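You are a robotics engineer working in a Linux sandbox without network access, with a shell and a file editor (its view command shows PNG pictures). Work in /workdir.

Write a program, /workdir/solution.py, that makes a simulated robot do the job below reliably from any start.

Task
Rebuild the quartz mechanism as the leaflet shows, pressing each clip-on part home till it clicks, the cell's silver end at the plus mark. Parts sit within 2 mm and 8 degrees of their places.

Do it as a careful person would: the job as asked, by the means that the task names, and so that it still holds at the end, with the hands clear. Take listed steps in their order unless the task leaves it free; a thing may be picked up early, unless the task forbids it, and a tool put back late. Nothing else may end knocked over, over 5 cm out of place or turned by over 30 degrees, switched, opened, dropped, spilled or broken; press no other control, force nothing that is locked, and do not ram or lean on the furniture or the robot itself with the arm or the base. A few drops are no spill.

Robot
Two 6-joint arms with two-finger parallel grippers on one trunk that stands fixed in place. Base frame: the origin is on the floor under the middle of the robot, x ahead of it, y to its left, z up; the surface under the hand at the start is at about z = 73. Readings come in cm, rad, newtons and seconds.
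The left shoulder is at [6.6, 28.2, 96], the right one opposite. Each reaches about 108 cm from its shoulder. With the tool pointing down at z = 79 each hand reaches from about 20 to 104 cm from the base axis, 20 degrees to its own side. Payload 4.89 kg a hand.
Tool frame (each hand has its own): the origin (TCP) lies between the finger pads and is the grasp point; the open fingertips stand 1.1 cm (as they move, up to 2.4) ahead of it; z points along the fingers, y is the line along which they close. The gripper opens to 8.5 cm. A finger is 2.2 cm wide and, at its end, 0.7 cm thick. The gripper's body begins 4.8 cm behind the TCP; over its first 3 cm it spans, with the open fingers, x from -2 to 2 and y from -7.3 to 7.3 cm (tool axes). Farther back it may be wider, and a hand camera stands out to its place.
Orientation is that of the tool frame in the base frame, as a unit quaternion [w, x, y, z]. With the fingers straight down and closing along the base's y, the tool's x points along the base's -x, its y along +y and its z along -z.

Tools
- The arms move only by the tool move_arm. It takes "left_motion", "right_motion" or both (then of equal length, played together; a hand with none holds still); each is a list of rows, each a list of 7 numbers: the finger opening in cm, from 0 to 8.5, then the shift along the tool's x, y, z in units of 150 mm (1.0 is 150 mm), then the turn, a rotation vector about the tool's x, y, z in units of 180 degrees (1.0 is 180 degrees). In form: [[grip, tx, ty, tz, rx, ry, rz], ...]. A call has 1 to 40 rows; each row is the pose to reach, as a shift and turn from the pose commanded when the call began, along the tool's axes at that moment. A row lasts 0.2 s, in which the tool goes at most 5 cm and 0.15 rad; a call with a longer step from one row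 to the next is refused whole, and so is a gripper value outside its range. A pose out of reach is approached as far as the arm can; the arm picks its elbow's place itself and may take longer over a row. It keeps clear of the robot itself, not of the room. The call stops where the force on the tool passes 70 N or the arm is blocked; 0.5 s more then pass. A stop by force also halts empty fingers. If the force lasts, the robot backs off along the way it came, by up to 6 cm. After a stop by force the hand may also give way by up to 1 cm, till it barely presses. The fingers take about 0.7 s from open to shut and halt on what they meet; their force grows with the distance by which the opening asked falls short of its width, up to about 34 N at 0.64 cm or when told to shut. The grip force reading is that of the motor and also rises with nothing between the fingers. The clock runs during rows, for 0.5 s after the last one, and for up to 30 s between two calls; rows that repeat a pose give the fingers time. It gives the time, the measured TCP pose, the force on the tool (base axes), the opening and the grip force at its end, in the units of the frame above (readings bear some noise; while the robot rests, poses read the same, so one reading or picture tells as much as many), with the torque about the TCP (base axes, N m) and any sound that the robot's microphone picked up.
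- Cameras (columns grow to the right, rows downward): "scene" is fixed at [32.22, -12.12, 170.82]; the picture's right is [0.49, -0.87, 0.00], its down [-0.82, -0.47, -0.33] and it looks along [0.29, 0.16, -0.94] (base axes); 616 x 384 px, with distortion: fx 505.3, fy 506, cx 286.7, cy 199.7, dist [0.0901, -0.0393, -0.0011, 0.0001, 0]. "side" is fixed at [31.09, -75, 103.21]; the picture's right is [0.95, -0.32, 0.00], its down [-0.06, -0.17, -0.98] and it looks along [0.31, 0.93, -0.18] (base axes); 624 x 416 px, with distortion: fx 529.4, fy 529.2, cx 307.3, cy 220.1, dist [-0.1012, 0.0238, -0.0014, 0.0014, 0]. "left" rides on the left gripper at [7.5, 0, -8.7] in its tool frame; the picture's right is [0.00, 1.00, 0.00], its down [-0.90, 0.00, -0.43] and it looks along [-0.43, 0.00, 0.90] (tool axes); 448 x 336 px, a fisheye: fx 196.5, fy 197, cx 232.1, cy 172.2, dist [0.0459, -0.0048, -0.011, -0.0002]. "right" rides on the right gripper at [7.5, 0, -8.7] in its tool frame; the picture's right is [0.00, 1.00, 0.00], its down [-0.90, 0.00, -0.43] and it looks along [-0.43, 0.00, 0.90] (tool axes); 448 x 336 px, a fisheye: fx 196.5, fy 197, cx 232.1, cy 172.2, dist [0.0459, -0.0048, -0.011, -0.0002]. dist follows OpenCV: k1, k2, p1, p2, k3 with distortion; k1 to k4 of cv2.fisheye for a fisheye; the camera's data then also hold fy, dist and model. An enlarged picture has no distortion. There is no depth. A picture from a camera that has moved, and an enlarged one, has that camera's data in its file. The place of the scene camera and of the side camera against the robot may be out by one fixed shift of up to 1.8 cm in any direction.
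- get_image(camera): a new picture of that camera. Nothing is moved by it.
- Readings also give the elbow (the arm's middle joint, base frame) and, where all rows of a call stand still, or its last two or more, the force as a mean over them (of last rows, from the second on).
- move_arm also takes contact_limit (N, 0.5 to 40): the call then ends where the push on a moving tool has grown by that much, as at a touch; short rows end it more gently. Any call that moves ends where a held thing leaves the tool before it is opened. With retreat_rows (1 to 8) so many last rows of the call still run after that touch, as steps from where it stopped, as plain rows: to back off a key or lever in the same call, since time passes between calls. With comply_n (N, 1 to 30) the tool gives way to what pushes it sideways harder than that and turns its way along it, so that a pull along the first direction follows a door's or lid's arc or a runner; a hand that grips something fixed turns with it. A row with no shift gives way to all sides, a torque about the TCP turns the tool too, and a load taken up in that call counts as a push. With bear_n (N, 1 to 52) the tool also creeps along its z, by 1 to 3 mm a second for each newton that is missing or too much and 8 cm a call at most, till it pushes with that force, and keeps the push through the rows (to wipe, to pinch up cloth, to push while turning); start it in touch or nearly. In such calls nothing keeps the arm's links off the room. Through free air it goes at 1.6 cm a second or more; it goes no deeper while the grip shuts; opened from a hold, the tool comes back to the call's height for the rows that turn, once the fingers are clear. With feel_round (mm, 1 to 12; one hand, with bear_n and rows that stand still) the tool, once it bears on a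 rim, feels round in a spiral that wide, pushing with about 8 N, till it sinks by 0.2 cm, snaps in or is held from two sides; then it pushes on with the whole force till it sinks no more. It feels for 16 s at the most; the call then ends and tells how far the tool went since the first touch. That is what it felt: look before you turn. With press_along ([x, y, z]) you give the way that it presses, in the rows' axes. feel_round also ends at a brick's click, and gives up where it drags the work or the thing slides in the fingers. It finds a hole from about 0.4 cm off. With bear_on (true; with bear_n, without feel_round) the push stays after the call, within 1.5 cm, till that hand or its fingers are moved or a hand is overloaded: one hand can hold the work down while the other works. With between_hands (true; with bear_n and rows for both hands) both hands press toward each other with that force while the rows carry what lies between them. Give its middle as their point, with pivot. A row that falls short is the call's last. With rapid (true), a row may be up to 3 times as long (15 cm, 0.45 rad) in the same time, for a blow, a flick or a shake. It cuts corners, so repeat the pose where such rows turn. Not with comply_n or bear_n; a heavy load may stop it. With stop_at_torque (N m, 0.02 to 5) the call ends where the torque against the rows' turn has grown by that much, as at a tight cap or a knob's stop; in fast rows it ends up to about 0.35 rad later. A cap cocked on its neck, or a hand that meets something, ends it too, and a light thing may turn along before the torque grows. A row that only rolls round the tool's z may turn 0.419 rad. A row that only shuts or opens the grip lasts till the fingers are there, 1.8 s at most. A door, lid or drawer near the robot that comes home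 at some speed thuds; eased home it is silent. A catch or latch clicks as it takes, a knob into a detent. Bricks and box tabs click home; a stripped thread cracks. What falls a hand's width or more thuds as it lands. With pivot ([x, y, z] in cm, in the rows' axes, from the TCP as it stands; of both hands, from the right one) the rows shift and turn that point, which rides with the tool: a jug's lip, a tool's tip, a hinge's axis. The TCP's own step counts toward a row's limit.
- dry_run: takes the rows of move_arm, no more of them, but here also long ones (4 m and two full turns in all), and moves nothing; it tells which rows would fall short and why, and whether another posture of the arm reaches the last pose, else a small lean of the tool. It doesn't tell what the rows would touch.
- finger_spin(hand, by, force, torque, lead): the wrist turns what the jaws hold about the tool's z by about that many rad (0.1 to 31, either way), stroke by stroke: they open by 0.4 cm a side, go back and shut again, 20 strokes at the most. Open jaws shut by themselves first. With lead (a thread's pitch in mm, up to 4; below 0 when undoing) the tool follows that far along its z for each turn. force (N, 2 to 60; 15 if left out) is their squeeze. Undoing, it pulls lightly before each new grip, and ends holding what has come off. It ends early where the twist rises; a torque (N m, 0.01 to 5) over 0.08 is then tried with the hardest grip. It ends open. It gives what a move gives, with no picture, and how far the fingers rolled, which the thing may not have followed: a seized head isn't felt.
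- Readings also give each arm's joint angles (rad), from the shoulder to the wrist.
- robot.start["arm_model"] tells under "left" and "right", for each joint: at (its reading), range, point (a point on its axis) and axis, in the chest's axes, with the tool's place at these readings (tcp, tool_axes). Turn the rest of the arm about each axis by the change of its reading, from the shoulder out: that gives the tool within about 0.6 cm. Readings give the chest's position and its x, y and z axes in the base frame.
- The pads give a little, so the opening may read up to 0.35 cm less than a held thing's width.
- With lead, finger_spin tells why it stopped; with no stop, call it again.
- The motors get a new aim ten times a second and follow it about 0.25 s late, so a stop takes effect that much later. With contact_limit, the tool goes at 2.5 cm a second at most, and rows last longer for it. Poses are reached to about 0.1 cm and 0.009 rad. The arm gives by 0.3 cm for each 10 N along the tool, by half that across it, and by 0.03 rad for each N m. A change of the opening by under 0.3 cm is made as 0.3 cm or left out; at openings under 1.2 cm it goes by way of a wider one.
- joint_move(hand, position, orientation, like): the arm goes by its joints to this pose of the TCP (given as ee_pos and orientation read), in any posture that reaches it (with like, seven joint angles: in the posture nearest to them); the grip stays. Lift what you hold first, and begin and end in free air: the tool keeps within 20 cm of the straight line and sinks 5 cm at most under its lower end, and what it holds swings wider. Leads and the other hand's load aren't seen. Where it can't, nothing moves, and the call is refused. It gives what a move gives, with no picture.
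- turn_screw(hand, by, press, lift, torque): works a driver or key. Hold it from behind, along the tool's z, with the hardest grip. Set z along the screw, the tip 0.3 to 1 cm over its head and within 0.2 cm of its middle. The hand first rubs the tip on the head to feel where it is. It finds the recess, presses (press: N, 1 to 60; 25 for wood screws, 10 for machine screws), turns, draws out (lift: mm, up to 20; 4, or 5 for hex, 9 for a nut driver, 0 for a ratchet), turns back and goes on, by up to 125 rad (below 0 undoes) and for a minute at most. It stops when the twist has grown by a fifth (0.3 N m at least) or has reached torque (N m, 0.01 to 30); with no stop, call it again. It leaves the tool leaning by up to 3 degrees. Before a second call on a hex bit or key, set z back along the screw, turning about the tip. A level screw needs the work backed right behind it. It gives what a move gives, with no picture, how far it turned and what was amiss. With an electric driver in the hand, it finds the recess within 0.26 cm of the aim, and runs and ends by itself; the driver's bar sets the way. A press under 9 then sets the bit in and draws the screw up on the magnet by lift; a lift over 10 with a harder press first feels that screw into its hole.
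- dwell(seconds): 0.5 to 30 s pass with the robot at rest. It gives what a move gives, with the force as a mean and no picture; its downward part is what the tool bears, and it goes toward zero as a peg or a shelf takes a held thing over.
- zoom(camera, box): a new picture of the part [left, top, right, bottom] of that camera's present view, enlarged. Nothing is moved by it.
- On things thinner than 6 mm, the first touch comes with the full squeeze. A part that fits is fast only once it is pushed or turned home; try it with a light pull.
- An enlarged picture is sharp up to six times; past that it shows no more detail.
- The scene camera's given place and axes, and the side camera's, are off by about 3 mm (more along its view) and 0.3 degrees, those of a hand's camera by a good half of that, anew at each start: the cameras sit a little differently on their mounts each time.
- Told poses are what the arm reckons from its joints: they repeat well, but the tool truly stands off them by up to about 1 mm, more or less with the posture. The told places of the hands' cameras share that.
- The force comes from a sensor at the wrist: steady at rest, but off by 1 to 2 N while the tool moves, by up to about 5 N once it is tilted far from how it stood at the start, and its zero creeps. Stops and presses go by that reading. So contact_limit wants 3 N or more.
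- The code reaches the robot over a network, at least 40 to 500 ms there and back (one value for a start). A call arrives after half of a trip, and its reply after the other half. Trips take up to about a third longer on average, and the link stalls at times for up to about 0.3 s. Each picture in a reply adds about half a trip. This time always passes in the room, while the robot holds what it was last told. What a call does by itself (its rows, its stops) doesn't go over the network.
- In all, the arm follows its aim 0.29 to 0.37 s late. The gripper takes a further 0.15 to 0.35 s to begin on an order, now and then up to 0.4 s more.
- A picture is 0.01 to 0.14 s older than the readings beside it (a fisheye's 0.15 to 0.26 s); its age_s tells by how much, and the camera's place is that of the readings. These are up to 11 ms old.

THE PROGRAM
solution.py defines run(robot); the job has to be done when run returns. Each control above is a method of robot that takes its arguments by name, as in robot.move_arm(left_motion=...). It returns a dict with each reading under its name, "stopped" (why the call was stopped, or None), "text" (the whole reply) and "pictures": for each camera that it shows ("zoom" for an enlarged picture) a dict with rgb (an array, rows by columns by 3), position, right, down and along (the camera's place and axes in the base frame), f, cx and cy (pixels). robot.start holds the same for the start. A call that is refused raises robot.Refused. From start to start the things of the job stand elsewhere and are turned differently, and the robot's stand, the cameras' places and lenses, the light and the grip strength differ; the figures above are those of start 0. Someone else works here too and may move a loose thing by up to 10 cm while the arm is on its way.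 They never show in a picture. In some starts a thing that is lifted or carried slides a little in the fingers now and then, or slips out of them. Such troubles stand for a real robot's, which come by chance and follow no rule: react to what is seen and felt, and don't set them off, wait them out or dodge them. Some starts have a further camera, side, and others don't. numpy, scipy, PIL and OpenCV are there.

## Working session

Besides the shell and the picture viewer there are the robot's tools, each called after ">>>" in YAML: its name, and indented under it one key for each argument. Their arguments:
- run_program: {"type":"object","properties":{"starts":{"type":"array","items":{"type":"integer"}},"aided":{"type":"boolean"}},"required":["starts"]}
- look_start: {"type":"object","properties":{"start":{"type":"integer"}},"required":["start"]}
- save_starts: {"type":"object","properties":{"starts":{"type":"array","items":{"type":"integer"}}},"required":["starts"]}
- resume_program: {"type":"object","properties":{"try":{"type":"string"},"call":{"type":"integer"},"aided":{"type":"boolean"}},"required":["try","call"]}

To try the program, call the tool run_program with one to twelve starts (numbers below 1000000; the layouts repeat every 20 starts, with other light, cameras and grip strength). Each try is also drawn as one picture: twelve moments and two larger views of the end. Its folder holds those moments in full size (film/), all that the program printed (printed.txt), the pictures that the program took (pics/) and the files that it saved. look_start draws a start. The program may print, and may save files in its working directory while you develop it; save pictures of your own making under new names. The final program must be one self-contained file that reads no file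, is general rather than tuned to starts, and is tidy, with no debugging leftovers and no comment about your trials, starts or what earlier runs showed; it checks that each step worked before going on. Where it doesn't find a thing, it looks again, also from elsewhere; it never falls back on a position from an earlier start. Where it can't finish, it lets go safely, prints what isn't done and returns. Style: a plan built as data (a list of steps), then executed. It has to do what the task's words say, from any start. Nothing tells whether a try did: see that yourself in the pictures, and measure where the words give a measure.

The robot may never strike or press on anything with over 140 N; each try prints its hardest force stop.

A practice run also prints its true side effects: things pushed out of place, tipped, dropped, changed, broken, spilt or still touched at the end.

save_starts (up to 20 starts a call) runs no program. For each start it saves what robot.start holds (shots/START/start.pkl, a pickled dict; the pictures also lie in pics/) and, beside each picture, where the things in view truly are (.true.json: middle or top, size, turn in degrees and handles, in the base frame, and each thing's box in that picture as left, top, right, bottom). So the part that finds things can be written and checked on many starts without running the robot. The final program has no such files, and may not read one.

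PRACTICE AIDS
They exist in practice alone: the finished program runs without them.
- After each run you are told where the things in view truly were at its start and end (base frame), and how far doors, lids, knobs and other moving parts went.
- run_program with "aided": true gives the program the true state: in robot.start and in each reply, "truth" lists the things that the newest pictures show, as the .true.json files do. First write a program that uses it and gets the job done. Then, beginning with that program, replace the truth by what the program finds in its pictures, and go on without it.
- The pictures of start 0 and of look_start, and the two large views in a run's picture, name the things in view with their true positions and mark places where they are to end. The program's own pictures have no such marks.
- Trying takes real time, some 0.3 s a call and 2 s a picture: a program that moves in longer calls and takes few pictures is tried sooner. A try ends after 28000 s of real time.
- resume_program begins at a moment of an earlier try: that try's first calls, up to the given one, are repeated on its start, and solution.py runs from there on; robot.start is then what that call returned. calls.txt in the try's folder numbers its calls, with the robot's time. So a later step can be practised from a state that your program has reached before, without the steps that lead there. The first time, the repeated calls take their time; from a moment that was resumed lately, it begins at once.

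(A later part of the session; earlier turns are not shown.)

```bash
cd /workdir; cat src/head.py src/a_geometry.py src/d_hand.py
```

```text
"""Rebuilds the quartz mechanism, part by part, in the order of its leaflet.

The hand cameras find the parts by colour, then measure them by fitting edge models: where each
lies, how it sits in the fingers and where its seat is. The last millimetres go by feel.
"""

import re
from collections import Counter, namedtuple
from itertools import product

import cv2
import numpy as np
from numpy.linalg import inv, norm
from scipy.spatial import ConvexHull, KDTree
from scipy.spatial.transform import Rotation
# ---------------------------------------------------------------- geometry

UP = np.array([0, 0, 1.0])


def pose(x=0.0, y=0.0, z=0.0, yaw=0.0):
    """A 4 x 4 pose: a turn about z, then a shift."""
    c, s = np.cos(yaw), np.sin(yaw)
    return np.array([[c, -s, 0, x], [s, c, 0, y], [0, 0, 1, z], [0, 0, 0, 1.0]])


def twist(shift=(0, 0, 0), turn=(0, 0, 0)):
    """A pose from a shift and a rotation vector."""
    T = np.eye(4)
    T[:3, :3] = Rotation.from_rotvec(turn).as_matrix()
    T[:3, 3] = shift
    return T


def untwist(T):
    """The shift and the rotation vector of a pose, as six numbers."""
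    return np.concatenate([T[:3, 3], Rotation.from_matrix(T[:3, :3]).as_rotvec()])


def carry(T, points):
    return np.asarray(points, float) @ T[:3, :3].T + T[:3, 3]


def about(point, turn):
    """A turn about a point."""
    return twist(point, turn) @ twist(-np.asarray(point, float))


def plumbed(T, axis, point):
    """The pose, turned about a point so that an axis points straight up."""
    return about(point, unit(np.cross(axis, UP)) * np.arccos(np.clip(axis[2], -1, 1))) @ T


def above(T, height):
    return pose(z=max(height - T[2, 3], 0)) @ T


def yaw_of(T):
    return np.arctan2(T[1, 0], T[0, 0])


def wrap(angle, period=2 * np.pi):
    return (angle + period / 2) % period - period / 2


def unit(v):
    return v / (np.linalg.norm(v, axis=-1, keepdims=True) + 1e-12)


def cross2(a, b):
    return a[..., 0] * b[..., 1] - a[..., 1] * b[..., 0]


def lattice(*spans, step):
    """Points that fill a box, given as the two ends along each axis."""
    lines = [np.linspace(a, b, 1 + int(np.ceil((b - a) / step))) for a, b in spans]
    return np.stack(np.meshgrid(*lines), axis=-1).reshape(-1, len(spans))


def line_edge(a, b, step):
    """Points and tangents along a straight edge, its ends left out."""
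    a, b = np.asarray(a, float), np.asarray(b, float)
    n = max(1, int(np.linalg.norm(b - a) / step + 0.3))
    along = (np.arange(n)[:, None] + 0.7) / (n + 0.4)
    return np.hstack([a + along * (b - a), np.tile(unit(b - a), (n, 1))])


def ring_edge(x, y, r, z, step):
    """Points and tangents round a level circle."""
    a = np.linspace(0, 2 * np.pi, max(8, int(2 * np.pi * r / step + 0.3)), endpoint=False)
    c, s = np.cos(a), np.sin(a)
    return np.column_stack([x + r * c, y + r * s, z + 0 * a, -s, c, 0 * a])


def within_layer(points, eye, z0, z1):
    """The ends, in plan, of each line of sight's stretch between two heights."""
    way = eye - points
    rise = np.where(np.abs(way[:, 2]) < 1e-9, 1e-9, way[:, 2])
    t = np.sort([(z0 - points[:, 2]) / rise, (z1 - points[:, 2]) / rise], axis=0).clip(0, 1)
    a, b = (points[:, :2] + k[:, None] * way[:, :2] for k in t)
    return a, b, t[1] > t[0]


SKIN = 0.012


class Prism:
    """An upright prism. Its outline runs anticlockwise; holes are (x, y, r)."""

    def __init__(self, outline, z0, z1, holes=(), foot=True):
        self.outline, self.z0, self.z1 = np.array(outline, float), z0, z1
        self.holes, self.foot = holes, foot
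        self.sides = np.roll(self.outline, -1, axis=0) - self.outline
        inward = unit(self.sides)[:, ::-1] * [-1, 1]
        self.core = self.outline + SKIN * (inward + np.roll(inward, 1, axis=0))

    def edges(self, eye, step):
        face = self.z1 if eye[2] > self.z0 else self.z0
        found = [ring_edge(x, y, r, face, step) for x, y, r in self.holes]
        for a, side in zip(self.outline, self.sides):
            for z in (self.z0, self.z1) if self.foot and self.z1 > self.z0 else (face,):
                found.append(line_edge([*a, z], [*(a + side), z], step))
            if self.z1 - self.z0 > 0.35:
                found.append(line_edge([*a, self.z0], [*a, self.z1], step))
        return np.vstack(found)

    def crest(self, step):
        return np.vstack([np.linspace([*a, self.z1], [*(a + side), self.z1], 2 + int(norm(side) / step))
                          for a, side in zip(self.outline, self.sides)])

    def face(self, step):
        points = lattice(*zip(self.outline.min(axis=0), self.outline.max(axis=0)), (self.z1, self.z1), step=step)
        return points[self.covers(points) & (self.z1 > self.z0)]

    def covers(self, plan):
        """Which of these points in plan lie inside the outline."""
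        p, q = self.core, np.roll(self.core, -1, axis=0)
        x, y = plan[:, :1], plan[:, 1:2]
        at = p[:, 0] + (y - p[:, 1]) * (q[:, 0] - p[:, 0]) / (q[:, 1] - p[:, 1] + 1e-12)
        return (((p[:, 1] > y) != (q[:, 1] > y)) & (x < at)).sum(axis=1) % 2 == 1

    def hides(self, points, eye):
        if self.z1 <= self.z0:
            return np.zeros(len(points), bool)
        a, b, met = within_layer(points, eye, self.z0 + SKIN, self.z1 - SKIN)
        met &= (np.maximum(a, b) > self.core.min(axis=0)).all(axis=1)
        met &= (np.minimum(a, b) < self.core.max(axis=0)).all(axis=1)
        a, b = a[met, None], b[met, None]
        p, q = self.core, np.roll(self.core, -1, axis=0)
        crossed = ((cross2(b - a, p - a) * cross2(b - a, q - a) < 0)
                   & (cross2(q - p, a - p) * cross2(q - p, b - p) < 0))
        met[met] = crossed.any(axis=1) | self.covers(a[:, 0])
        return met


def box(x0, x1, y0, y1, z0, z1, **more):
    return Prism([(x0, y0), (x1, y0), (x1, y1), (x0, y1)], z0, z1, **more)


class Post:
    """An upright cylinder, or a cone if its top has another radius; rims: which are seen."""

    def __init__(self, x, y, r, z0, z1, top=None, bore=None, rims=(0, 1)):
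        self.at, self.r, self.z0, self.z1 = np.array([x, y], float), r, z0, z1
        self.top, self.bore, self.rims = top or r, bore, rims

    def edges(self, eye, step):
        ends = [(self.r, self.z0), (self.top, self.z1)]
        found = [ring_edge(*self.at, *ends[k], step) for k in self.rims]
        if self.bore:
            found.append(ring_edge(*self.at, self.bore, self.z1, step))
        way = eye[:2] - self.at
        r_at_eye = self.r + (self.top - self.r) * (eye[2] - self.z0) / (self.z1 - self.z0)
        if np.hypot(*way) > 1.2 * abs(r_at_eye):
            for sign in (-1, 1):
                a = np.arctan2(way[1], way[0]) + sign * np.arccos(r_at_eye / np.hypot(*way))
                out = np.array([np.cos(a), np.sin(a)])
                found.append(line_edge(*([*(self.at + r * out), z] for r, z in ends), step))
        return np.vstack(found or [np.zeros((0, 6))])

    def crest(self, step):
        return np.vstack([ring_edge(*self.at, self.r + (self.top - self.r) * share,
                                    self.z0 + (self.z1 - self.z0) * share, step)[:, :3]
                          for share in np.linspace(0, 1, 2 + int((self.z1 - self.z0) / 0.5))])

    def face(self, step):
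        points = lattice((-self.top, self.top), (-self.top, self.top), (0, 0), step=step)
        return points[norm(points, axis=1) < self.top] + (*self.at, self.z1)

    def hides(self, points, eye):
        a, b, met = within_layer(points, eye, self.z0 + SKIN, self.z1 - SKIN)
        t = (((self.at - a) * (b - a)).sum(axis=1) / (((b - a) ** 2).sum(axis=1) + 1e-12)).clip(0, 1)
        gap = np.linalg.norm(a + t[:, None] * (b - a) - self.at, axis=1)
        return met & (gap < min(self.r, self.top) - SKIN)


class Turned:
    """A solid in a pose of its own."""

    def __init__(self, solid, T):
        self.solid, self.T = solid, T

    def edges(self, eye, step):
        found = self.solid.edges(carry(inv(self.T), eye), step)
        return np.hstack([carry(self.T, found[:, :3]), found[:, 3:] @ self.T[:3, :3].T])

    def crest(self, step):
        return carry(self.T, self.solid.crest(step))

    def face(self, step):
        return carry(self.T, self.solid.face(step))

    def hides(self, points, eye):
        return self.solid.hides(carry(inv(self.T), points), carry(inv(self.T), eye))


class Lines:
    """Straight edges that hide nothing."""

    def __init__(self, ends):
        self.ends = ends

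    def edges(self, eye, step):
        return np.vstack([line_edge(a, b, step) for a, b in self.ends])

    def hides(self, points, eye):
        return np.zeros(len(points), bool)


def hidden(points, eye, things):
    """Which points the things, given as (solids, pose), hide from the eye."""
    out = np.zeros(len(points), bool)
    for solids, T in things:
        back = inv(T)
        local, local_eye = carry(back, points), carry(back, eye)
        for solid in solids:
            out |= solid.hides(local, local_eye)
    return out
# ---------------------------------------------------------------- one arm and its camera

TABLE, SHOULDER = 73.0, 96.0


class Trouble(Exception):
    """A step that did not work out."""


def camera_pose(picture):
    axes = np.column_stack([picture["right"], picture["down"], picture["along"]])
    return twist(picture["position"], Rotation.from_matrix(axes).as_rotvec())


class Hand:
    """Poses are those of the upright hand frame: `at` as measured, `aim` as commanded."""

    def __init__(self, robot, side):
        self.robot, self.side, self.sign = robot, side, 1 if side == "left" else -1
        self.grip, self.idle, self.clicked = 8.5, np.zeros(3), False
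        self.read(robot.start)
        self.aim = self.at
        self.lens = robot.start["pictures"][side]
        self.mount = inv(self.at) @ camera_pose(self.lens)
        self.pivot = np.array(robot.start["arm_model"][side]["point"][0][:2])

    def read(self, reply):
        w, x, y, z = reply[self.side + "_orientation"]
        self.at = twist(reply[self.side + "_ee_pos"], Rotation.from_quat([x, y, z, w]).as_rotvec()) @ UPRIGHT
        self.gap = max(reply[self.side + "_finger_gap"], 0.0)
        self.force = np.array(reply.get(self.side + "_mean force", reply[self.side + "_contact_force"])) - self.idle

    def send(self, poses, **options):
        """One call through these poses. Tells why it was stopped, if it was."""
        steps = [untwist(UPRIGHT @ inv(self.aim) @ T @ UPRIGHT) for T in poses]
        rows = [[float(v) for v in (self.grip, *step[:3] / 15, *step[3:] / np.pi)] for step in steps]
        reply = self.robot.move_arm(**{self.side + "_motion": rows}, **options)
        self.read(reply)
        for sound in re.findall("snap|click|pop", "".join(re.findall("(?m)^heard.*", reply["text"].lower()))):
            self.clicked = sound != "pop"
        self.aim = self.at if reply["stopped"] else poses[-1]
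        return reply["stopped"]

    def posture(self, T):
        """The wrist's turn at a pose, from the middle of its range, and its first joint as seen from the shoulder."""
        x, y, z = carry(T, (0, 0, 24.2)) - (*self.pivot, SHOULDER)
        pan = np.arctan2(y, x) + self.sign * np.arcsin(min(13.4 / np.hypot(x, y), 1))
        c, s = np.cos(pan), np.sin(pan)
        link = unit(np.array([[0, 0, c], [0, 0, s], [-c, -s, 0]]) @ T[:3, 2])
        joint = (x, y, z) - 10 * link
        return np.arctan2(link @ T[:3, 1], -link @ T[:3, 0]), (joint[:2] @ (c, s), joint[2])

    def twist_of(self, T):
        return self.posture(T)[0]

    def reaches(self, T):
        """Whether the arm can come to a pose along the hand's axis, with its wrist well over the table."""
        (turn, (_, height)), (_, joint) = self.posture(T), self.posture(T @ pose(z=7))
        return abs(turn) < 2.93 and np.hypot(*joint) < 80.5 and SHOULDER + height > TABLE + 9

    def line(self, start, end, step=4.5):
        """Poses along a straight line; the wrist turns through the middle of its range."""
        turn = wrap(yaw_of(end) - yaw_of(start))
        if abs(turn) > 0.3 or norm(end[:3, 3] - start[:3, 3]) > 6:
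            turn += 2 * np.pi * np.round((self.twist_of(end) - self.twist_of(start) - turn) / (2 * np.pi))
        shift = end[:3, 3] - start[:3, 3]
        lean = untwist(inv(start) @ pose(yaw=-turn) @ end)[3:]
        count = int(np.ceil(max(norm(shift) / step, (abs(turn) + norm(lean)) / 0.145, 1)))
        poses = []
        for share in np.arange(1, count + 1) / count:
            T = pose(yaw=share * turn) @ start @ twist(turn=share * lean)
            T[:3, 3] = start[:3, 3] + share * shift
            poses.append(T)
        return poses

    def go(self, *stations, grip=None, step=4.5, rest=0):
        """Through free air by way of these poses. At a rest the readings are taken as the truth."""
        self.grip = self.grip if grip is None else grip
        poses = [self.aim]
        for T in stations:
            poses += self.line(poses[-1], T, step) if not np.allclose(T, poses[-1]) else []
        poses = (poses[1:] or poses) + poses[-1:] * rest
        while poses:
            turned = [norm(untwist(inv(self.aim) @ T)[3:]) > 2.8 for T in poses[:40]] + [True]
            batch, poses = poses[:turned.index(True)], poses[turned.index(True):]
            stopped = self.send(batch)
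            if stopped or norm(self.at[:3, 3] - batch[-1][:3, 3]) > 0.8:
                self.aim = self.at
                raise Trouble(stopped or f"the {self.side} arm fell short")
        if rest:
            miss = untwist(inv(self.aim) @ self.at)
            trust = 1.0 if norm(miss[:3]) > 0.17 else 0.5
            self.aim = self.aim @ twist(trust * miss[:3], trust * miss[3:])
            self.idle, self.force = self.idle + self.force, np.zeros(3)

    def settle(self, T, within=0.08, **options):
        """To a pose in free air, once more if the arm comes to rest too far from it."""
        for _ in range(3):
            self.go(T, rest=2, **options)
            if norm(self.at[:3, 3] - T[:3, 3]) <= within:
                return

    def lower(self, T, limit=4.0):
        """Slowly to a pose, or till it touches. Tells whether it did."""
        return self.send(self.line(self.aim, T, 0.45), contact_limit=limit)

    def rise(self, height, rest=0):
        """Straight up, slowly at first."""
        slowly = self.line(self.aim, pose(z=0.6) @ self.aim, 0.3)
        self.go(*slowly, pose(z=height) @ self.aim, step=2.0, rest=rest)

    def bear(self, force):
        """Leans on what it touches with about this force."""
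        for _ in range(3):
            if self.force[2] < force - 1.5:
                self.send([pose(z=(self.force[2] - force) / 28) @ self.aim] * 3)

    def press(self, force):
        """Down in small steps till a click, or till the push reaches this force. Then it eases off."""
        start = self.at[2, 3]
        for _ in range(int(force / 5) + 3):
            if self.clicked or self.force[2] > force or self.at[2, 3] < start - 0.6:
                break
            if self.send([twist((*(0.012 * self.force[:2]), -0.25)) @ self.aim] * 3):
                break
        self.send(self.line(self.aim, twist(self.at[:3, 3] - self.aim[:3, 3] + (0, 0, 0.02)) @ self.aim) * 2)

    def fingers(self, grip):
        self.grip = grip
        self.send([self.aim] * 2)

    def let_go(self):
        """Opens just enough to leave a thing where it is."""
        held = self.gap
        for more in (0.4, 0.7, 1.2):
            self.fingers(min(max(held + more, 0.25 + more), 8.5))
            if self.gap > held + 0.15:
                return
        raise Trouble(f"the {self.side} hand did not open")

    def holds(self, width):
        return self.grip == 0 and max(width - 0.36, 0.06) < self.gap < width + 0.16

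    def pixels(self, points):
        """Where points in the base frame lie in the whole fisheye picture."""
        seen, k = carry(inv(self.at @ self.mount), points), self.lens["dist"]
        off = norm(seen[..., :2], axis=-1, keepdims=True) + 1e-9
        angle = np.arctan2(off, seen[..., 2:])
        bent = angle * np.polyval([*k[::-1], 1], angle ** 2)
        return seen[..., :2] / off * bent * (self.lens["f"], self.lens["fy"]) + (self.lens["cx"], self.lens["cy"])

    def look(self, point, radius):
        """An enlarged picture of what lies within radius of the point."""
        size = np.array(self.lens["rgb"].shape[1::-1])
        distance = norm(np.asarray(point) - (self.at @ self.mount)[:3, 3])
        half = np.clip(self.lens["f"] * np.arctan(radius / distance), 30, 110)
        middle = np.clip(self.pixels(point), half, size - half)
        reply = self.robot.zoom(camera=self.side, box=[float(v) for v in (*middle - half, *middle + half)])
        view = View(reply["pictures"]["zoom"], self.at @ self.mount, [(finger_shape(self.gap), self.at)])
        view.finger_row = view.project(carry(self.at, (PAD_HALF + 0.1, 0, -0.1 - tip_depth(self.gap))))[1]
        return view

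    def calibrate(self):
        """Finds the camera's true place on its mount from the pads it sees. Tells whether it did."""
        view = self.look(carry(self.at, (0, 0, -0.8)), 2.3)
        view.shades = []
        way = unit(self.at[:3, 3] - view.eye)
        starts = [twist(far * way) @ self.at for far in np.arange(-1.2, 1.3, 0.2)]
        fits = [fit(pad_lines(self.gap + error), start.pose, [view], [0.5] * 3 + [0.003] * 3,
                    reaches=(8, 6, 4, 3, 2, 2), prior=self.at)
                for start in search(pad_lines(self.gap), starts, view, 1.2, slack=2)[:2]
                for error in np.arange(-0.08, 0.085, 0.01)]
        enough = max(best_of(fits).support - 0.03, 0.85)
        offsets = [untwist(inv(self.at) @ found.pose) for found in fits if found.support > enough]
        if offsets:
            self.mount = inv(twist(*np.mean(offsets, axis=0).reshape(2, 3))) @ self.mount
        return bool(offsets)
```

```bash
cd /workdir; cat src/b_models.py src/e_parts.py src/k_plan.py
```

```text
# ---------------------------------------------------------------- shapes, in cm
# The housing's frame: x to the plus mark, y to the cell, z up from its floor.

def peg(x, y, r, z0, z1, tip=0.05):
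    return [Post(x, y, r, z0, z1 - 0.21, rims=(0,)), Post(x, y, r, z1 - 0.21, z1, top=tip, rims=(1,))]


def socket(x0, x1, y0, y1, wall_x, wall_y, z0=0.0, z1=0.485):
    return [box(x0 - wall_x, x1 + wall_x, y0 - wall_y, y1 + wall_y, z0, z1), box(x0, x1, y0, y1, z1, z1)]


ARBORS = {"rotor": (-2.7, -2.5, 0.0), "white gear": (-1.7, -1.309, 0.294),
          "yellow gear": (-0.269, -2.309, 0.514), "blue gear": (0.992, -1.248, 0.735),
          "red gear": (2.302, -2.558, 0.956), "green gear": (2.9, -0.337, 0.956)}
PILLARS = [(-2.0, -4.0), (4.0, -4.0), (-0.3, -0.1)]
FLOOR_HEIGHT = 1.47
RIM = 0.39


def housing_shape():
    arm, bar = 0.357, 0.07
    plus = np.array([(arm, -bar), (arm, bar), (bar, bar)])
    plus = np.vstack([plus @ pose(yaw=k * np.pi / 2)[:2, :2].T for k in range(4)])
    shape = [box(-5.04, 5.04, -4.752, 4.836, RIM, RIM), box(-4.813, 4.813, -4.525, 4.609, RIM, RIM),
             box(-4.813, 4.813, 0.95, 1.106, 0, 0.4), box(-1.39, 1.39, 4.836, 5.867, 0, 0),
             Prism(plus + (3.897, 3.428), 0, 0), box(-4.242, -3.58, 3.469, 3.787, 0, 0)]
    shape += socket(-2.653, 1.253, 0.534, 0.789, 0.19, 0.166)
    for name, (x, y, z) in ARBORS.items():
        shape += peg(x, y, 0.122, z, 3.4 if name == "green gear" else 1.8, 0.04)
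        shape += [Post(x, y, 0.28, 0, z)] if z else []
    for x, y in PILLARS:
        shape += [Post(x, y, 0.3, 0, 1.935)] + peg(x, y, 0.147, 1.935, 2.365)
    shape += peg(-3.9, -3.0, 0.149, 0, 0.814) + peg(-3.9, 0.05, 0.149, 0, 0.814)
    for side in (-1, 1):
        shape += peg(side * 4.63, -4.33, 0.197, 0, 1.1, 0.08) + peg(side * 4.63, 0.73, 0.197, 0, 1.1, 0.08)
        shape += peg(side * 0.8, 5.397, 0.175, 0, 0.604)
        shape += socket(*sorted((side * 2.583, side * 2.801)), 2.709, 3.993, 0.185, 0.202)
        clip = sorted((side * 1.514, side * 1.888))
        shape += [box(*clip, 2.314, 2.576, 0, 1.245), box(*clip, 4.126, 4.389, 0, 1.245),
                  box(*clip, 2.576, 4.126, 0, 0.49)]
    return shape


def gear_shape(teeth, tip, height):
    angles = (np.arange(teeth)[:, None] + [-0.44, -0.17, 0.17, 0.44]) * 2 * np.pi / teeth
    outline = np.dstack([np.cos(angles), np.sin(angles)]) * (tip - np.array([[0.11], [0], [0], [0.11]]))
    return [Prism(outline.reshape(-1, 2), 0, 0.135, foot=False),
            Post(0, 0, 0.28, 0.4 if height > 1 else 0.15, height, bore=0.14, rims=(1,))]


BRIDGE = [(-2.4, -4.4), (-1.6, -4.4), (-0.8, -3), (2, -3.3), (3.6, -4.4), (4.4, -4.4), (4.4, -3.6),
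          (0.2, 0.3), (-0.8, 0.3), (-2.2, -0.9), (-3.2, -2.2), (-3.2, -2.9)]
BRIDGE_MIDDLE = np.array([0.0, -2.05])
COVER_HOLE = np.array([2.89, 1.46])


def bridge_shape():
    holes = [(*(at - BRIDGE_MIDDLE), 0.2) for at in np.array(PILLARS)]
    bumps = [Post(*(at[:2] - BRIDGE_MIDDLE), 0.24, 0.266, 0.296, rims=(1,))
             for at in np.array(list(ARBORS.values())[:5])]
    return [Prism(BRIDGE - BRIDGE_MIDDLE, 0, 0.266, holes)] + bumps


HOUSING = housing_shape()
SHAPES = {
    "stator plate": [Prism([(-0.476, -1.906), (1.939, -1.906), (1.939, -0.148), (0.482, -0.148),
                            (0.482, 1.94), (-0.476, 1.94)], 0, 0.145,
                           [(0, -1.525, 0.211), (0, 1.525, 0.211), (1.2, -1.025, 0.554)])],
    "rotor": [Post(0, 0, 0.453, 0, 0.184), Post(0, 0, 0.38, 0.184, 0.5, rims=()),
              Post(0, 0, 0.28, 0.5, 1.85, bore=0.14, rims=(1,))],
    "copper coil": [box(-0.486, 0.486, -1.917, 1.917, 0, 0.148, holes=[(0, -1.525, 0.2), (0, 1.525, 0.2)]),
                    box(-0.5, 0.5, 1.047, 1.138, 0.148, 1.248), box(-0.5, 0.5, -1.138, -1.047, 0.148, 1.248)],
    "circuit card": [box(-1.9, 1.9, -0.083, 0.083, 0, 1.85)],
    "white gear": gear_shape(40, 1.26, 1.57),
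    "yellow gear": gear_shape(46, 1.465, 1.36),
    "blue gear": gear_shape(43, 1.36, 1.14),
    "red gear": gear_shape(49, 1.56, 0.91),
    "green gear": gear_shape(26, 0.86, 0.92),
    "bridge plate": bridge_shape(),
    "silver contact": [box(-0.064, 0.064, -0.6, 0.6, 0.18, 1.8)],
    "gold contact": [box(-0.064, 0.064, -0.6, 0.6, 0.18, 1.8)],
    "smoky cover": [box(-5.03, 5.03, -2.925, 2.925, 0, 2.05, holes=[(*COVER_HOLE, 0.3)])],
    "hanger plate": [Prism([(-1.5, -0.5), (1.5, -0.5), (1.5, 1.4), (0.7, 2.5), (-0.7, 2.5), (-1.5, 1.4)],
                           0, 0.135, [(-0.8, 0, 0.224), (0.8, 0, 0.224), (0, 1.5, 0.425)])],
    "setting wheel": [Post(0, 0, 0.75, 0, 1.03), Post(0, 0, 0.75, 1.03, 1.13, top=0.65, rims=(1,))],
    "red cell": [Turned(post, twist((0, 0, 0.72), (0, np.pi / 2, 0))) for post in (
        Post(0, 0, 0.72, -2.42, 1.364), Post(0, 0, 0.72, 1.364, 2.42, rims=(1,)), Post(0, 0, 0.266, 2.42, 2.525))],
}

CONTACT_FOOT = [box(-0.064, 0.064, -0.6, 0.6, 0.18, 1.36)]
DOME = Post(0, 1.23, 0.35, 0.064, 0.16, top=0.08, rims=(0,))


def ring(x, y, r, z):
    return Post(x, y, r, z - 0.001, z, rims=(1,))


def toothless(wheel, hub):
    r = norm(wheel.outline, axis=1).mean()
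    return [Post(0, 0, r, 0, 0.135), ring(0, 0, r - 0.155, 0.137), ring(0, 0, 0.17, 0), hub,
            Post(0, 0, 0.38 if hub.z0 > 0.2 else 0.28, 0.135, hub.z0, rims=())]


def slot_plate(half, face, height, marks, yaw=0.0):
    """A plate that stands on its tapered foot, with marks on one face."""
    foot = Prism([(0.1 - half, 0), (half - 0.1, 0), (half, 0.18), (-half, 0.18)], -0.02, 0.02, foot=False)
    return [Turned(solid, pose(yaw=yaw) @ twist(turn=(np.pi / 2, 0, 0)))
            for solid in (box(-half, half, 0.18, height, -face, face), foot, *marks)]


# The parts as they look from any side.
ALL_ROUND = {
    **SHAPES,
    **{name: toothless(*shape) for name, shape in SHAPES.items() if "gear" in name},
    **{name: SHAPES[name] + [ring(0, 0, 0.17, 0)] for name in ("rotor", "setting wheel")},
    "copper coil": SHAPES["copper coil"] + [
        Turned(Post(0, 0, 0.47, -1.04, 1.04, rims=()), twist((0, 0, 0.7), (np.pi / 2, 0, 0)))],
    "circuit card": slot_plate(1.9, 0.083, 1.9, [
        Post(0.4, 1.15, 0.35, 0.083, 0.25, top=0.22, rims=(0,)),
        *(box(x, x + 0.3, 0.2, 0.7, 0.085, 0.085) for x in (-1.55, -1.05, 0.85, 1.35)),
        Turned(Post(0, 0, 0.13, -1.62, -0.8), twist((0, 1.35, 0.16), (0, np.pi / 2, 0)))]),
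    "silver contact": slot_plate(0.6, 0.064, 1.8, [DOME], np.pi / 2),
    "gold contact": slot_plate(0.6, 0.064, 1.8, [DOME], -np.pi / 2),
}

# The boards hold these parts ready, on pegs or leaning in slots. Their frames lie on the table.
BOARDS = {
    "parts board": {"stator plate": (1.54, 5.47, 1.86), "copper coil": (-7.86, -0.94, 1.86),
                    "bridge plate": (-6.05, 5.01, 1.86), "hanger plate": (7.34, 4.15, 1.86),
                    "circuit card": (-2.71, -0.97, 1.0), "gold contact": (2.92, -1.0, 1.0),
                    "silver contact": (7.16, -1.0, 1.0)},
    "gear board": {"blue gear": (-5.5, 2.84, 1.86), "red gear": (5.5, 2.84, 1.86),
                   "green gear": (0.0, -2.75, 1.86)},
}
SLOTS = {"circuit card": socket(-1.99, 1.99, -0.15, 0.15, 0.39, 0.38, 0, 0.65),
         "gold contact": socket(-0.135, 0.135, -0.665, 0.665, 0.395, 0.4, 0, 0.65),
         "silver contact": socket(-0.135, 0.135, -0.665, 0.665, 0.395, 0.4, 0, 0.65)}
JIG = [box(-7.2, 7.2, -5.35, 5.35, -FLOOR_HEIGHT, -0.9), box(-5.04, 5.04, -4.75, 4.84, -0.9, 0),
       *(box(x, x + 1.7, y, y + 1.7, -0.9, 0.1) for x in (-5.55, 3.85) for y in (-5.3, 3.6))]
SHAPES.update({
    "housing": HOUSING + JIG,
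    "leaflet": [box(-21, 21, 0.58 * z, 0.58 * z + 1, z - 1, z) for z in np.arange(1, 28, 1.5)],
    "parts board": [box(-9.9, 9.9, -8.53, 8.53, 0, 1)]
    + [Post(x, y, 0.2, 1, 2.2) for x in (-6.35, -2.75) for y in (-5.0, -6.9)]
    + [box(*block, 1, 1.86) for block in (
        (-8.0, -3.35, 3.5, 6.1), (1.15, 1.92, 3.55, 6.5), (1.92, 2.65, 3.45, 4.62), (6.45, 8.25, 3.85, 6.05),
        (-8.17, -7.56, -2.45, 0.55), (-5.09, -0.33, -1.5, -0.44), (2.39, 3.45, -2.07, 0.07), (6.63, 7.69, -2.07, 0.07))],
    "gear board": [box(-8.1, 8.1, -5.48, 5.48, 0, 1)]
    + [Post(x, y, 0.28, 1, 2.7) for x in (-5.5, 0, 5.5) for y in (2.84, -2.75)],
})

# The hand's frame is the tool's, turned upright: z up, x toward the camera.
UPRIGHT = np.diag([1.0, -1, -1, 1])
PAD_HALF, PAD_THICK, PAD_LONG = 1.1, 0.662, 3.705


def tip_depth(gap):
    """How far below the hand's origin the fingers end; they swing on links."""
    return np.sqrt(5.715 ** 2 - (gap / 2 - 0.575) ** 2) - 3.236


def finger_shape(gap):
    z, shape = -tip_depth(gap), []
    for side in (-1, 1):
        pad, back, link = (sorted(side * (gap / 2 + np.array(span)))
                           for span in ((-0.03, 0.72), (0.7, 1.35), (0.4, 2.2)))
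        shape += [box(-PAD_HALF, PAD_HALF, *pad, z, z + PAD_LONG), box(-0.8, 0.8, *back, z + 0.6, z + PAD_LONG),
                  box(-1.4, 1.4, *link, z + PAD_LONG, z + 8)]
    return shape


def pad_lines(gap):
    """The edges of the pads that their hand's camera sees."""
    x, tip, ends = PAD_HALF, -tip_depth(gap), []
    low, end, top = tip + 0.65, tip + 0.315, tip + PAD_LONG
    for face, seam, back in np.outer((-1, 1), gap / 2 + np.array([0, 0.158, PAD_THICK])):
        ends += [((x, face, top), (x, back, top)), ((x, seam, low), (x, seam, top)),
                 ((x, back, low), (x, back, top)), ((-x, face, top), (-x, seam, top)),
                 ((x, face, top), (-x, face, top)), ((-x, face, low + 0.4), (-x, face, top)),
                 ((x, face, end), (x, back, end))]
    return [Lines(ends)]


def cloud(shape, T, step=0.12):
    """Points along the upper edges of a shape."""
    return carry(T, np.vstack([solid.crest(step) for solid in shape]))


def surface(shape, T, step):
    """Points on the upper edges and faces of a shape."""
    return np.vstack([cloud(shape, T, min(step, 0.12)), *(carry(T, solid.face(step)) for solid in shape)])


def hand_blocks(shut, opened):
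    """The room that a hand takes while its fingers move: (back, front, near, far, low, high) for each side."""
    tip = -tip_depth(shut)
    return [(-PAD_HALF, PAD_HALF, shut / 2, opened / 2 + 0.72, tip, tip + 3.2),
            (-0.8, 0.8, shut / 2, opened / 2 + 1.35, tip + 0.6, tip + 3.2),
            (-1.6, 1.6, -1, opened / 2 + 2.4, tip + 3.2, 4), (-2, 2, -1, 7.3, 4, 8), (-4, 4, -1, 4.5, 7.5, 18),
            (-6.5, 11, -1, 2, 7, 13), (-6.5, 6.5, -1, 6.5, 18, 24)]


def clearance(points, hand, shut, opened):
    """The room that points leave to a hand that comes along its axis and moves its fingers."""
    x, y, z = carry(inv(hand), points).T
    y, room = np.abs(y), np.inf
    for back, front, near, far, low, _ in hand_blocks(shut, opened):
        beyond = np.array([back - x, x - front, near - y, y - far, low - z])
        room = np.minimum(room, norm(beyond.clip(0), axis=0) + beyond.max(axis=0).clip(None, 0))
    return np.min(room, initial=np.inf)


def radius_of(name):
    return norm(cloud(SHAPES[name], np.eye(4))[:, :2], axis=1).max()


EDGES = {name: np.vstack([cloud(shape, np.eye(4)), *(solid.edges(30 * UP + 20, 0.1)[:, :3] for solid in shape)])
         for name, shape in ALL_ROUND.items()}


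def cloud_of(name, T):
    return carry(T, EDGES[name])


def ball_of(name):
    """The middle of a part, and how far it reaches from there."""
    middle = (EDGES[name].min(axis=0) + EDGES[name].max(axis=0)) / 2
    return middle, norm(EDGES[name] - middle, axis=1).max()
# ---------------------------------------------------------------- how each part is held and seated

def tips(x, y, z, heading, pitch=0.0, roll=0.0):
    """A place for the point between the fingertips; heading is the camera's side, in degrees."""
    return pose(x, y, z, np.radians(heading)) @ twist(turn=np.radians([roll, pitch, 0]))


def hand_at(fingertips, gap):
    return fingertips @ pose(z=tip_depth(gap))


# seat: its place in the housing. grip: the fingertips in its own frame. width: between the pads.
# entry: how far over its seat it first meets its pins or slot. teeth: how many a round part has.
# push: where shut fingers can press it. clips: whether it clicks home. drop: how far over its seat
# it is let go. hang: how it turns between the pads. backed: the housing has to be held against it.
Part = namedtuple("Part", "seat grip width entry teeth push clips drop hang backed",
                  defaults=(None, None, False, 0.03, np.eye(4), False))


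def gear(name, heading, teeth, hub):
    x, y, z = ARBORS[name]
    return Part(pose(x, y, z), tips(0, 0, hub, heading), 0.56, (3.4 if name == "green gear" else 1.8) - z, teeth)


def contact(side):
    return Part(pose(side * 2.692, 3.351), tips(0, 0.3, 1.36, -90), 0.128, 0.485, clips=True,
                push=tips(side * 0.33, 0, 1.8, -90), hang=about((0, 0, 1.55), (0, -side * 0.085, 0)))


PARTS = {
    "stator plate": Part(pose(-3.9, -1.475), tips(0, 1.2, 0.195, -90, 25), 0.96, 0.81, drop=0.62),
    "rotor": gear("rotor", -50, 0, 0.68),
    "copper coil": Part(pose(-3.9, -1.475, 0.145), tips(0, 0.6, 0.45, -90), 1.0, 0.67),
    "circuit card": Part(pose(-0.7, 0.661), tips(2.15, 0, 0.85, 180), 0.166, 0.485, clips=True,
                         push=tips(0, 0.4, 1.85, 180)),
    "white gear": gear("white gear", -128, 40, 0.55),
    "yellow gear": gear("yellow gear", -52, 46, 0.55),
    "blue gear": gear("blue gear", -58, 43, 0.52),
    "green gear": gear("green gear", -160, 26, 0.28),
    "red gear": gear("red gear", -60, 49, 0.28),
    "bridge plate": Part(pose(*BRIDGE_MIDDLE, 1.935), tips(0.6, -1.2, -0.4, -90), 7.6, 0.43, clips=True,
                         push=tips(0.4, -0.2, 0.296, -90)),
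    "silver contact": contact(-1),
    "gold contact": contact(1),
    "smoky cover": Part(pose(0, -1.8, RIM), tips(0, 0, 0.7, 0), 5.88, 0.71, clips=True, push=tips(0, 0, 2.1, -90)),
    "hanger plate": Part(pose(0, 5.397), tips(0, 0.8, -0.55, -90), 3.0, 0.6, clips=True, backed=True,
                         push=tips(0, 1.05, 0.135, -90)),
    "setting wheel": Part(pose(2.9, -0.337, 2.62), tips(0, 0, 0.2, -90), 1.5, 0.78, teeth=0, clips=True,
                          push=tips(0, 0, 1.13, -90)),
    "red cell": Part(pose(0, 3.351, 0.6), tips(0, 0, 0.2, 0), 1.44, 0.9, clips=True, push=tips(0, 0, 1.44, -90)),
}
LOOSE = ["red cell", "yellow gear", "white gear", "setting wheel", "rotor", "smoky cover"]


def phases(name, T):
    """The pose, turned through the ways in which a gear's teeth may stand."""
    teeth = PARTS[name].teeth
    return [T @ pose(yaw=2 * np.pi * k / 5 / teeth) for k in range(5)] if teeth else [T]
# ---------------------------------------------------------------- the plan

Step = namedtuple("Step", "action subject")
ATTEMPTS = 8


def make_plan():
    """The steps in order. After trouble, work goes back to the first step with the same subject."""
    plan = [Step("check_cameras", "cameras"), Step("survey", "bench"), Step("locate_housing", "bench")]
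    for name, part in PARTS.items():
        actions = [("take", True), ("examine", True), ("line_up", True), ("insert", True), ("back_up", part.backed),
                   ("press_held", part.clips), ("release", True), ("press_home", part.clips),
                   ("stand_back", part.backed), ("inspect", True)]
        plan += [Step(action, name) for action, needed in actions if needed]
    return plan + [Step("clear_hands", "hands")]


def run(robot):
    shop, plan, failures = Workshop(robot), make_plan(), Counter()

    def attempt(action, subject):
        try:
            getattr(shop, action)(subject)
            return True
        except (Trouble, robot.Refused) as trouble:
            print(f"{action} ({subject}): {trouble}")
            return False

    index = 0
    while index < len(plan):
        action, subject = plan[index]
        if attempt(action, subject):
            index += 1
            continue
        failures[subject] += 1
        attempt("recover", subject)
        if failures[subject] == ATTEMPTS:
            attempt("put_back", subject)
            attempt("clear_hands", subject)
            break
        index = [step.subject for step in plan].index(subject)
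    left = [name for name in PARTS if name not in shop.scene.placed]
    print("Not fitted: " + ", ".join(left) if left else "The mechanism is rebuilt.")
```

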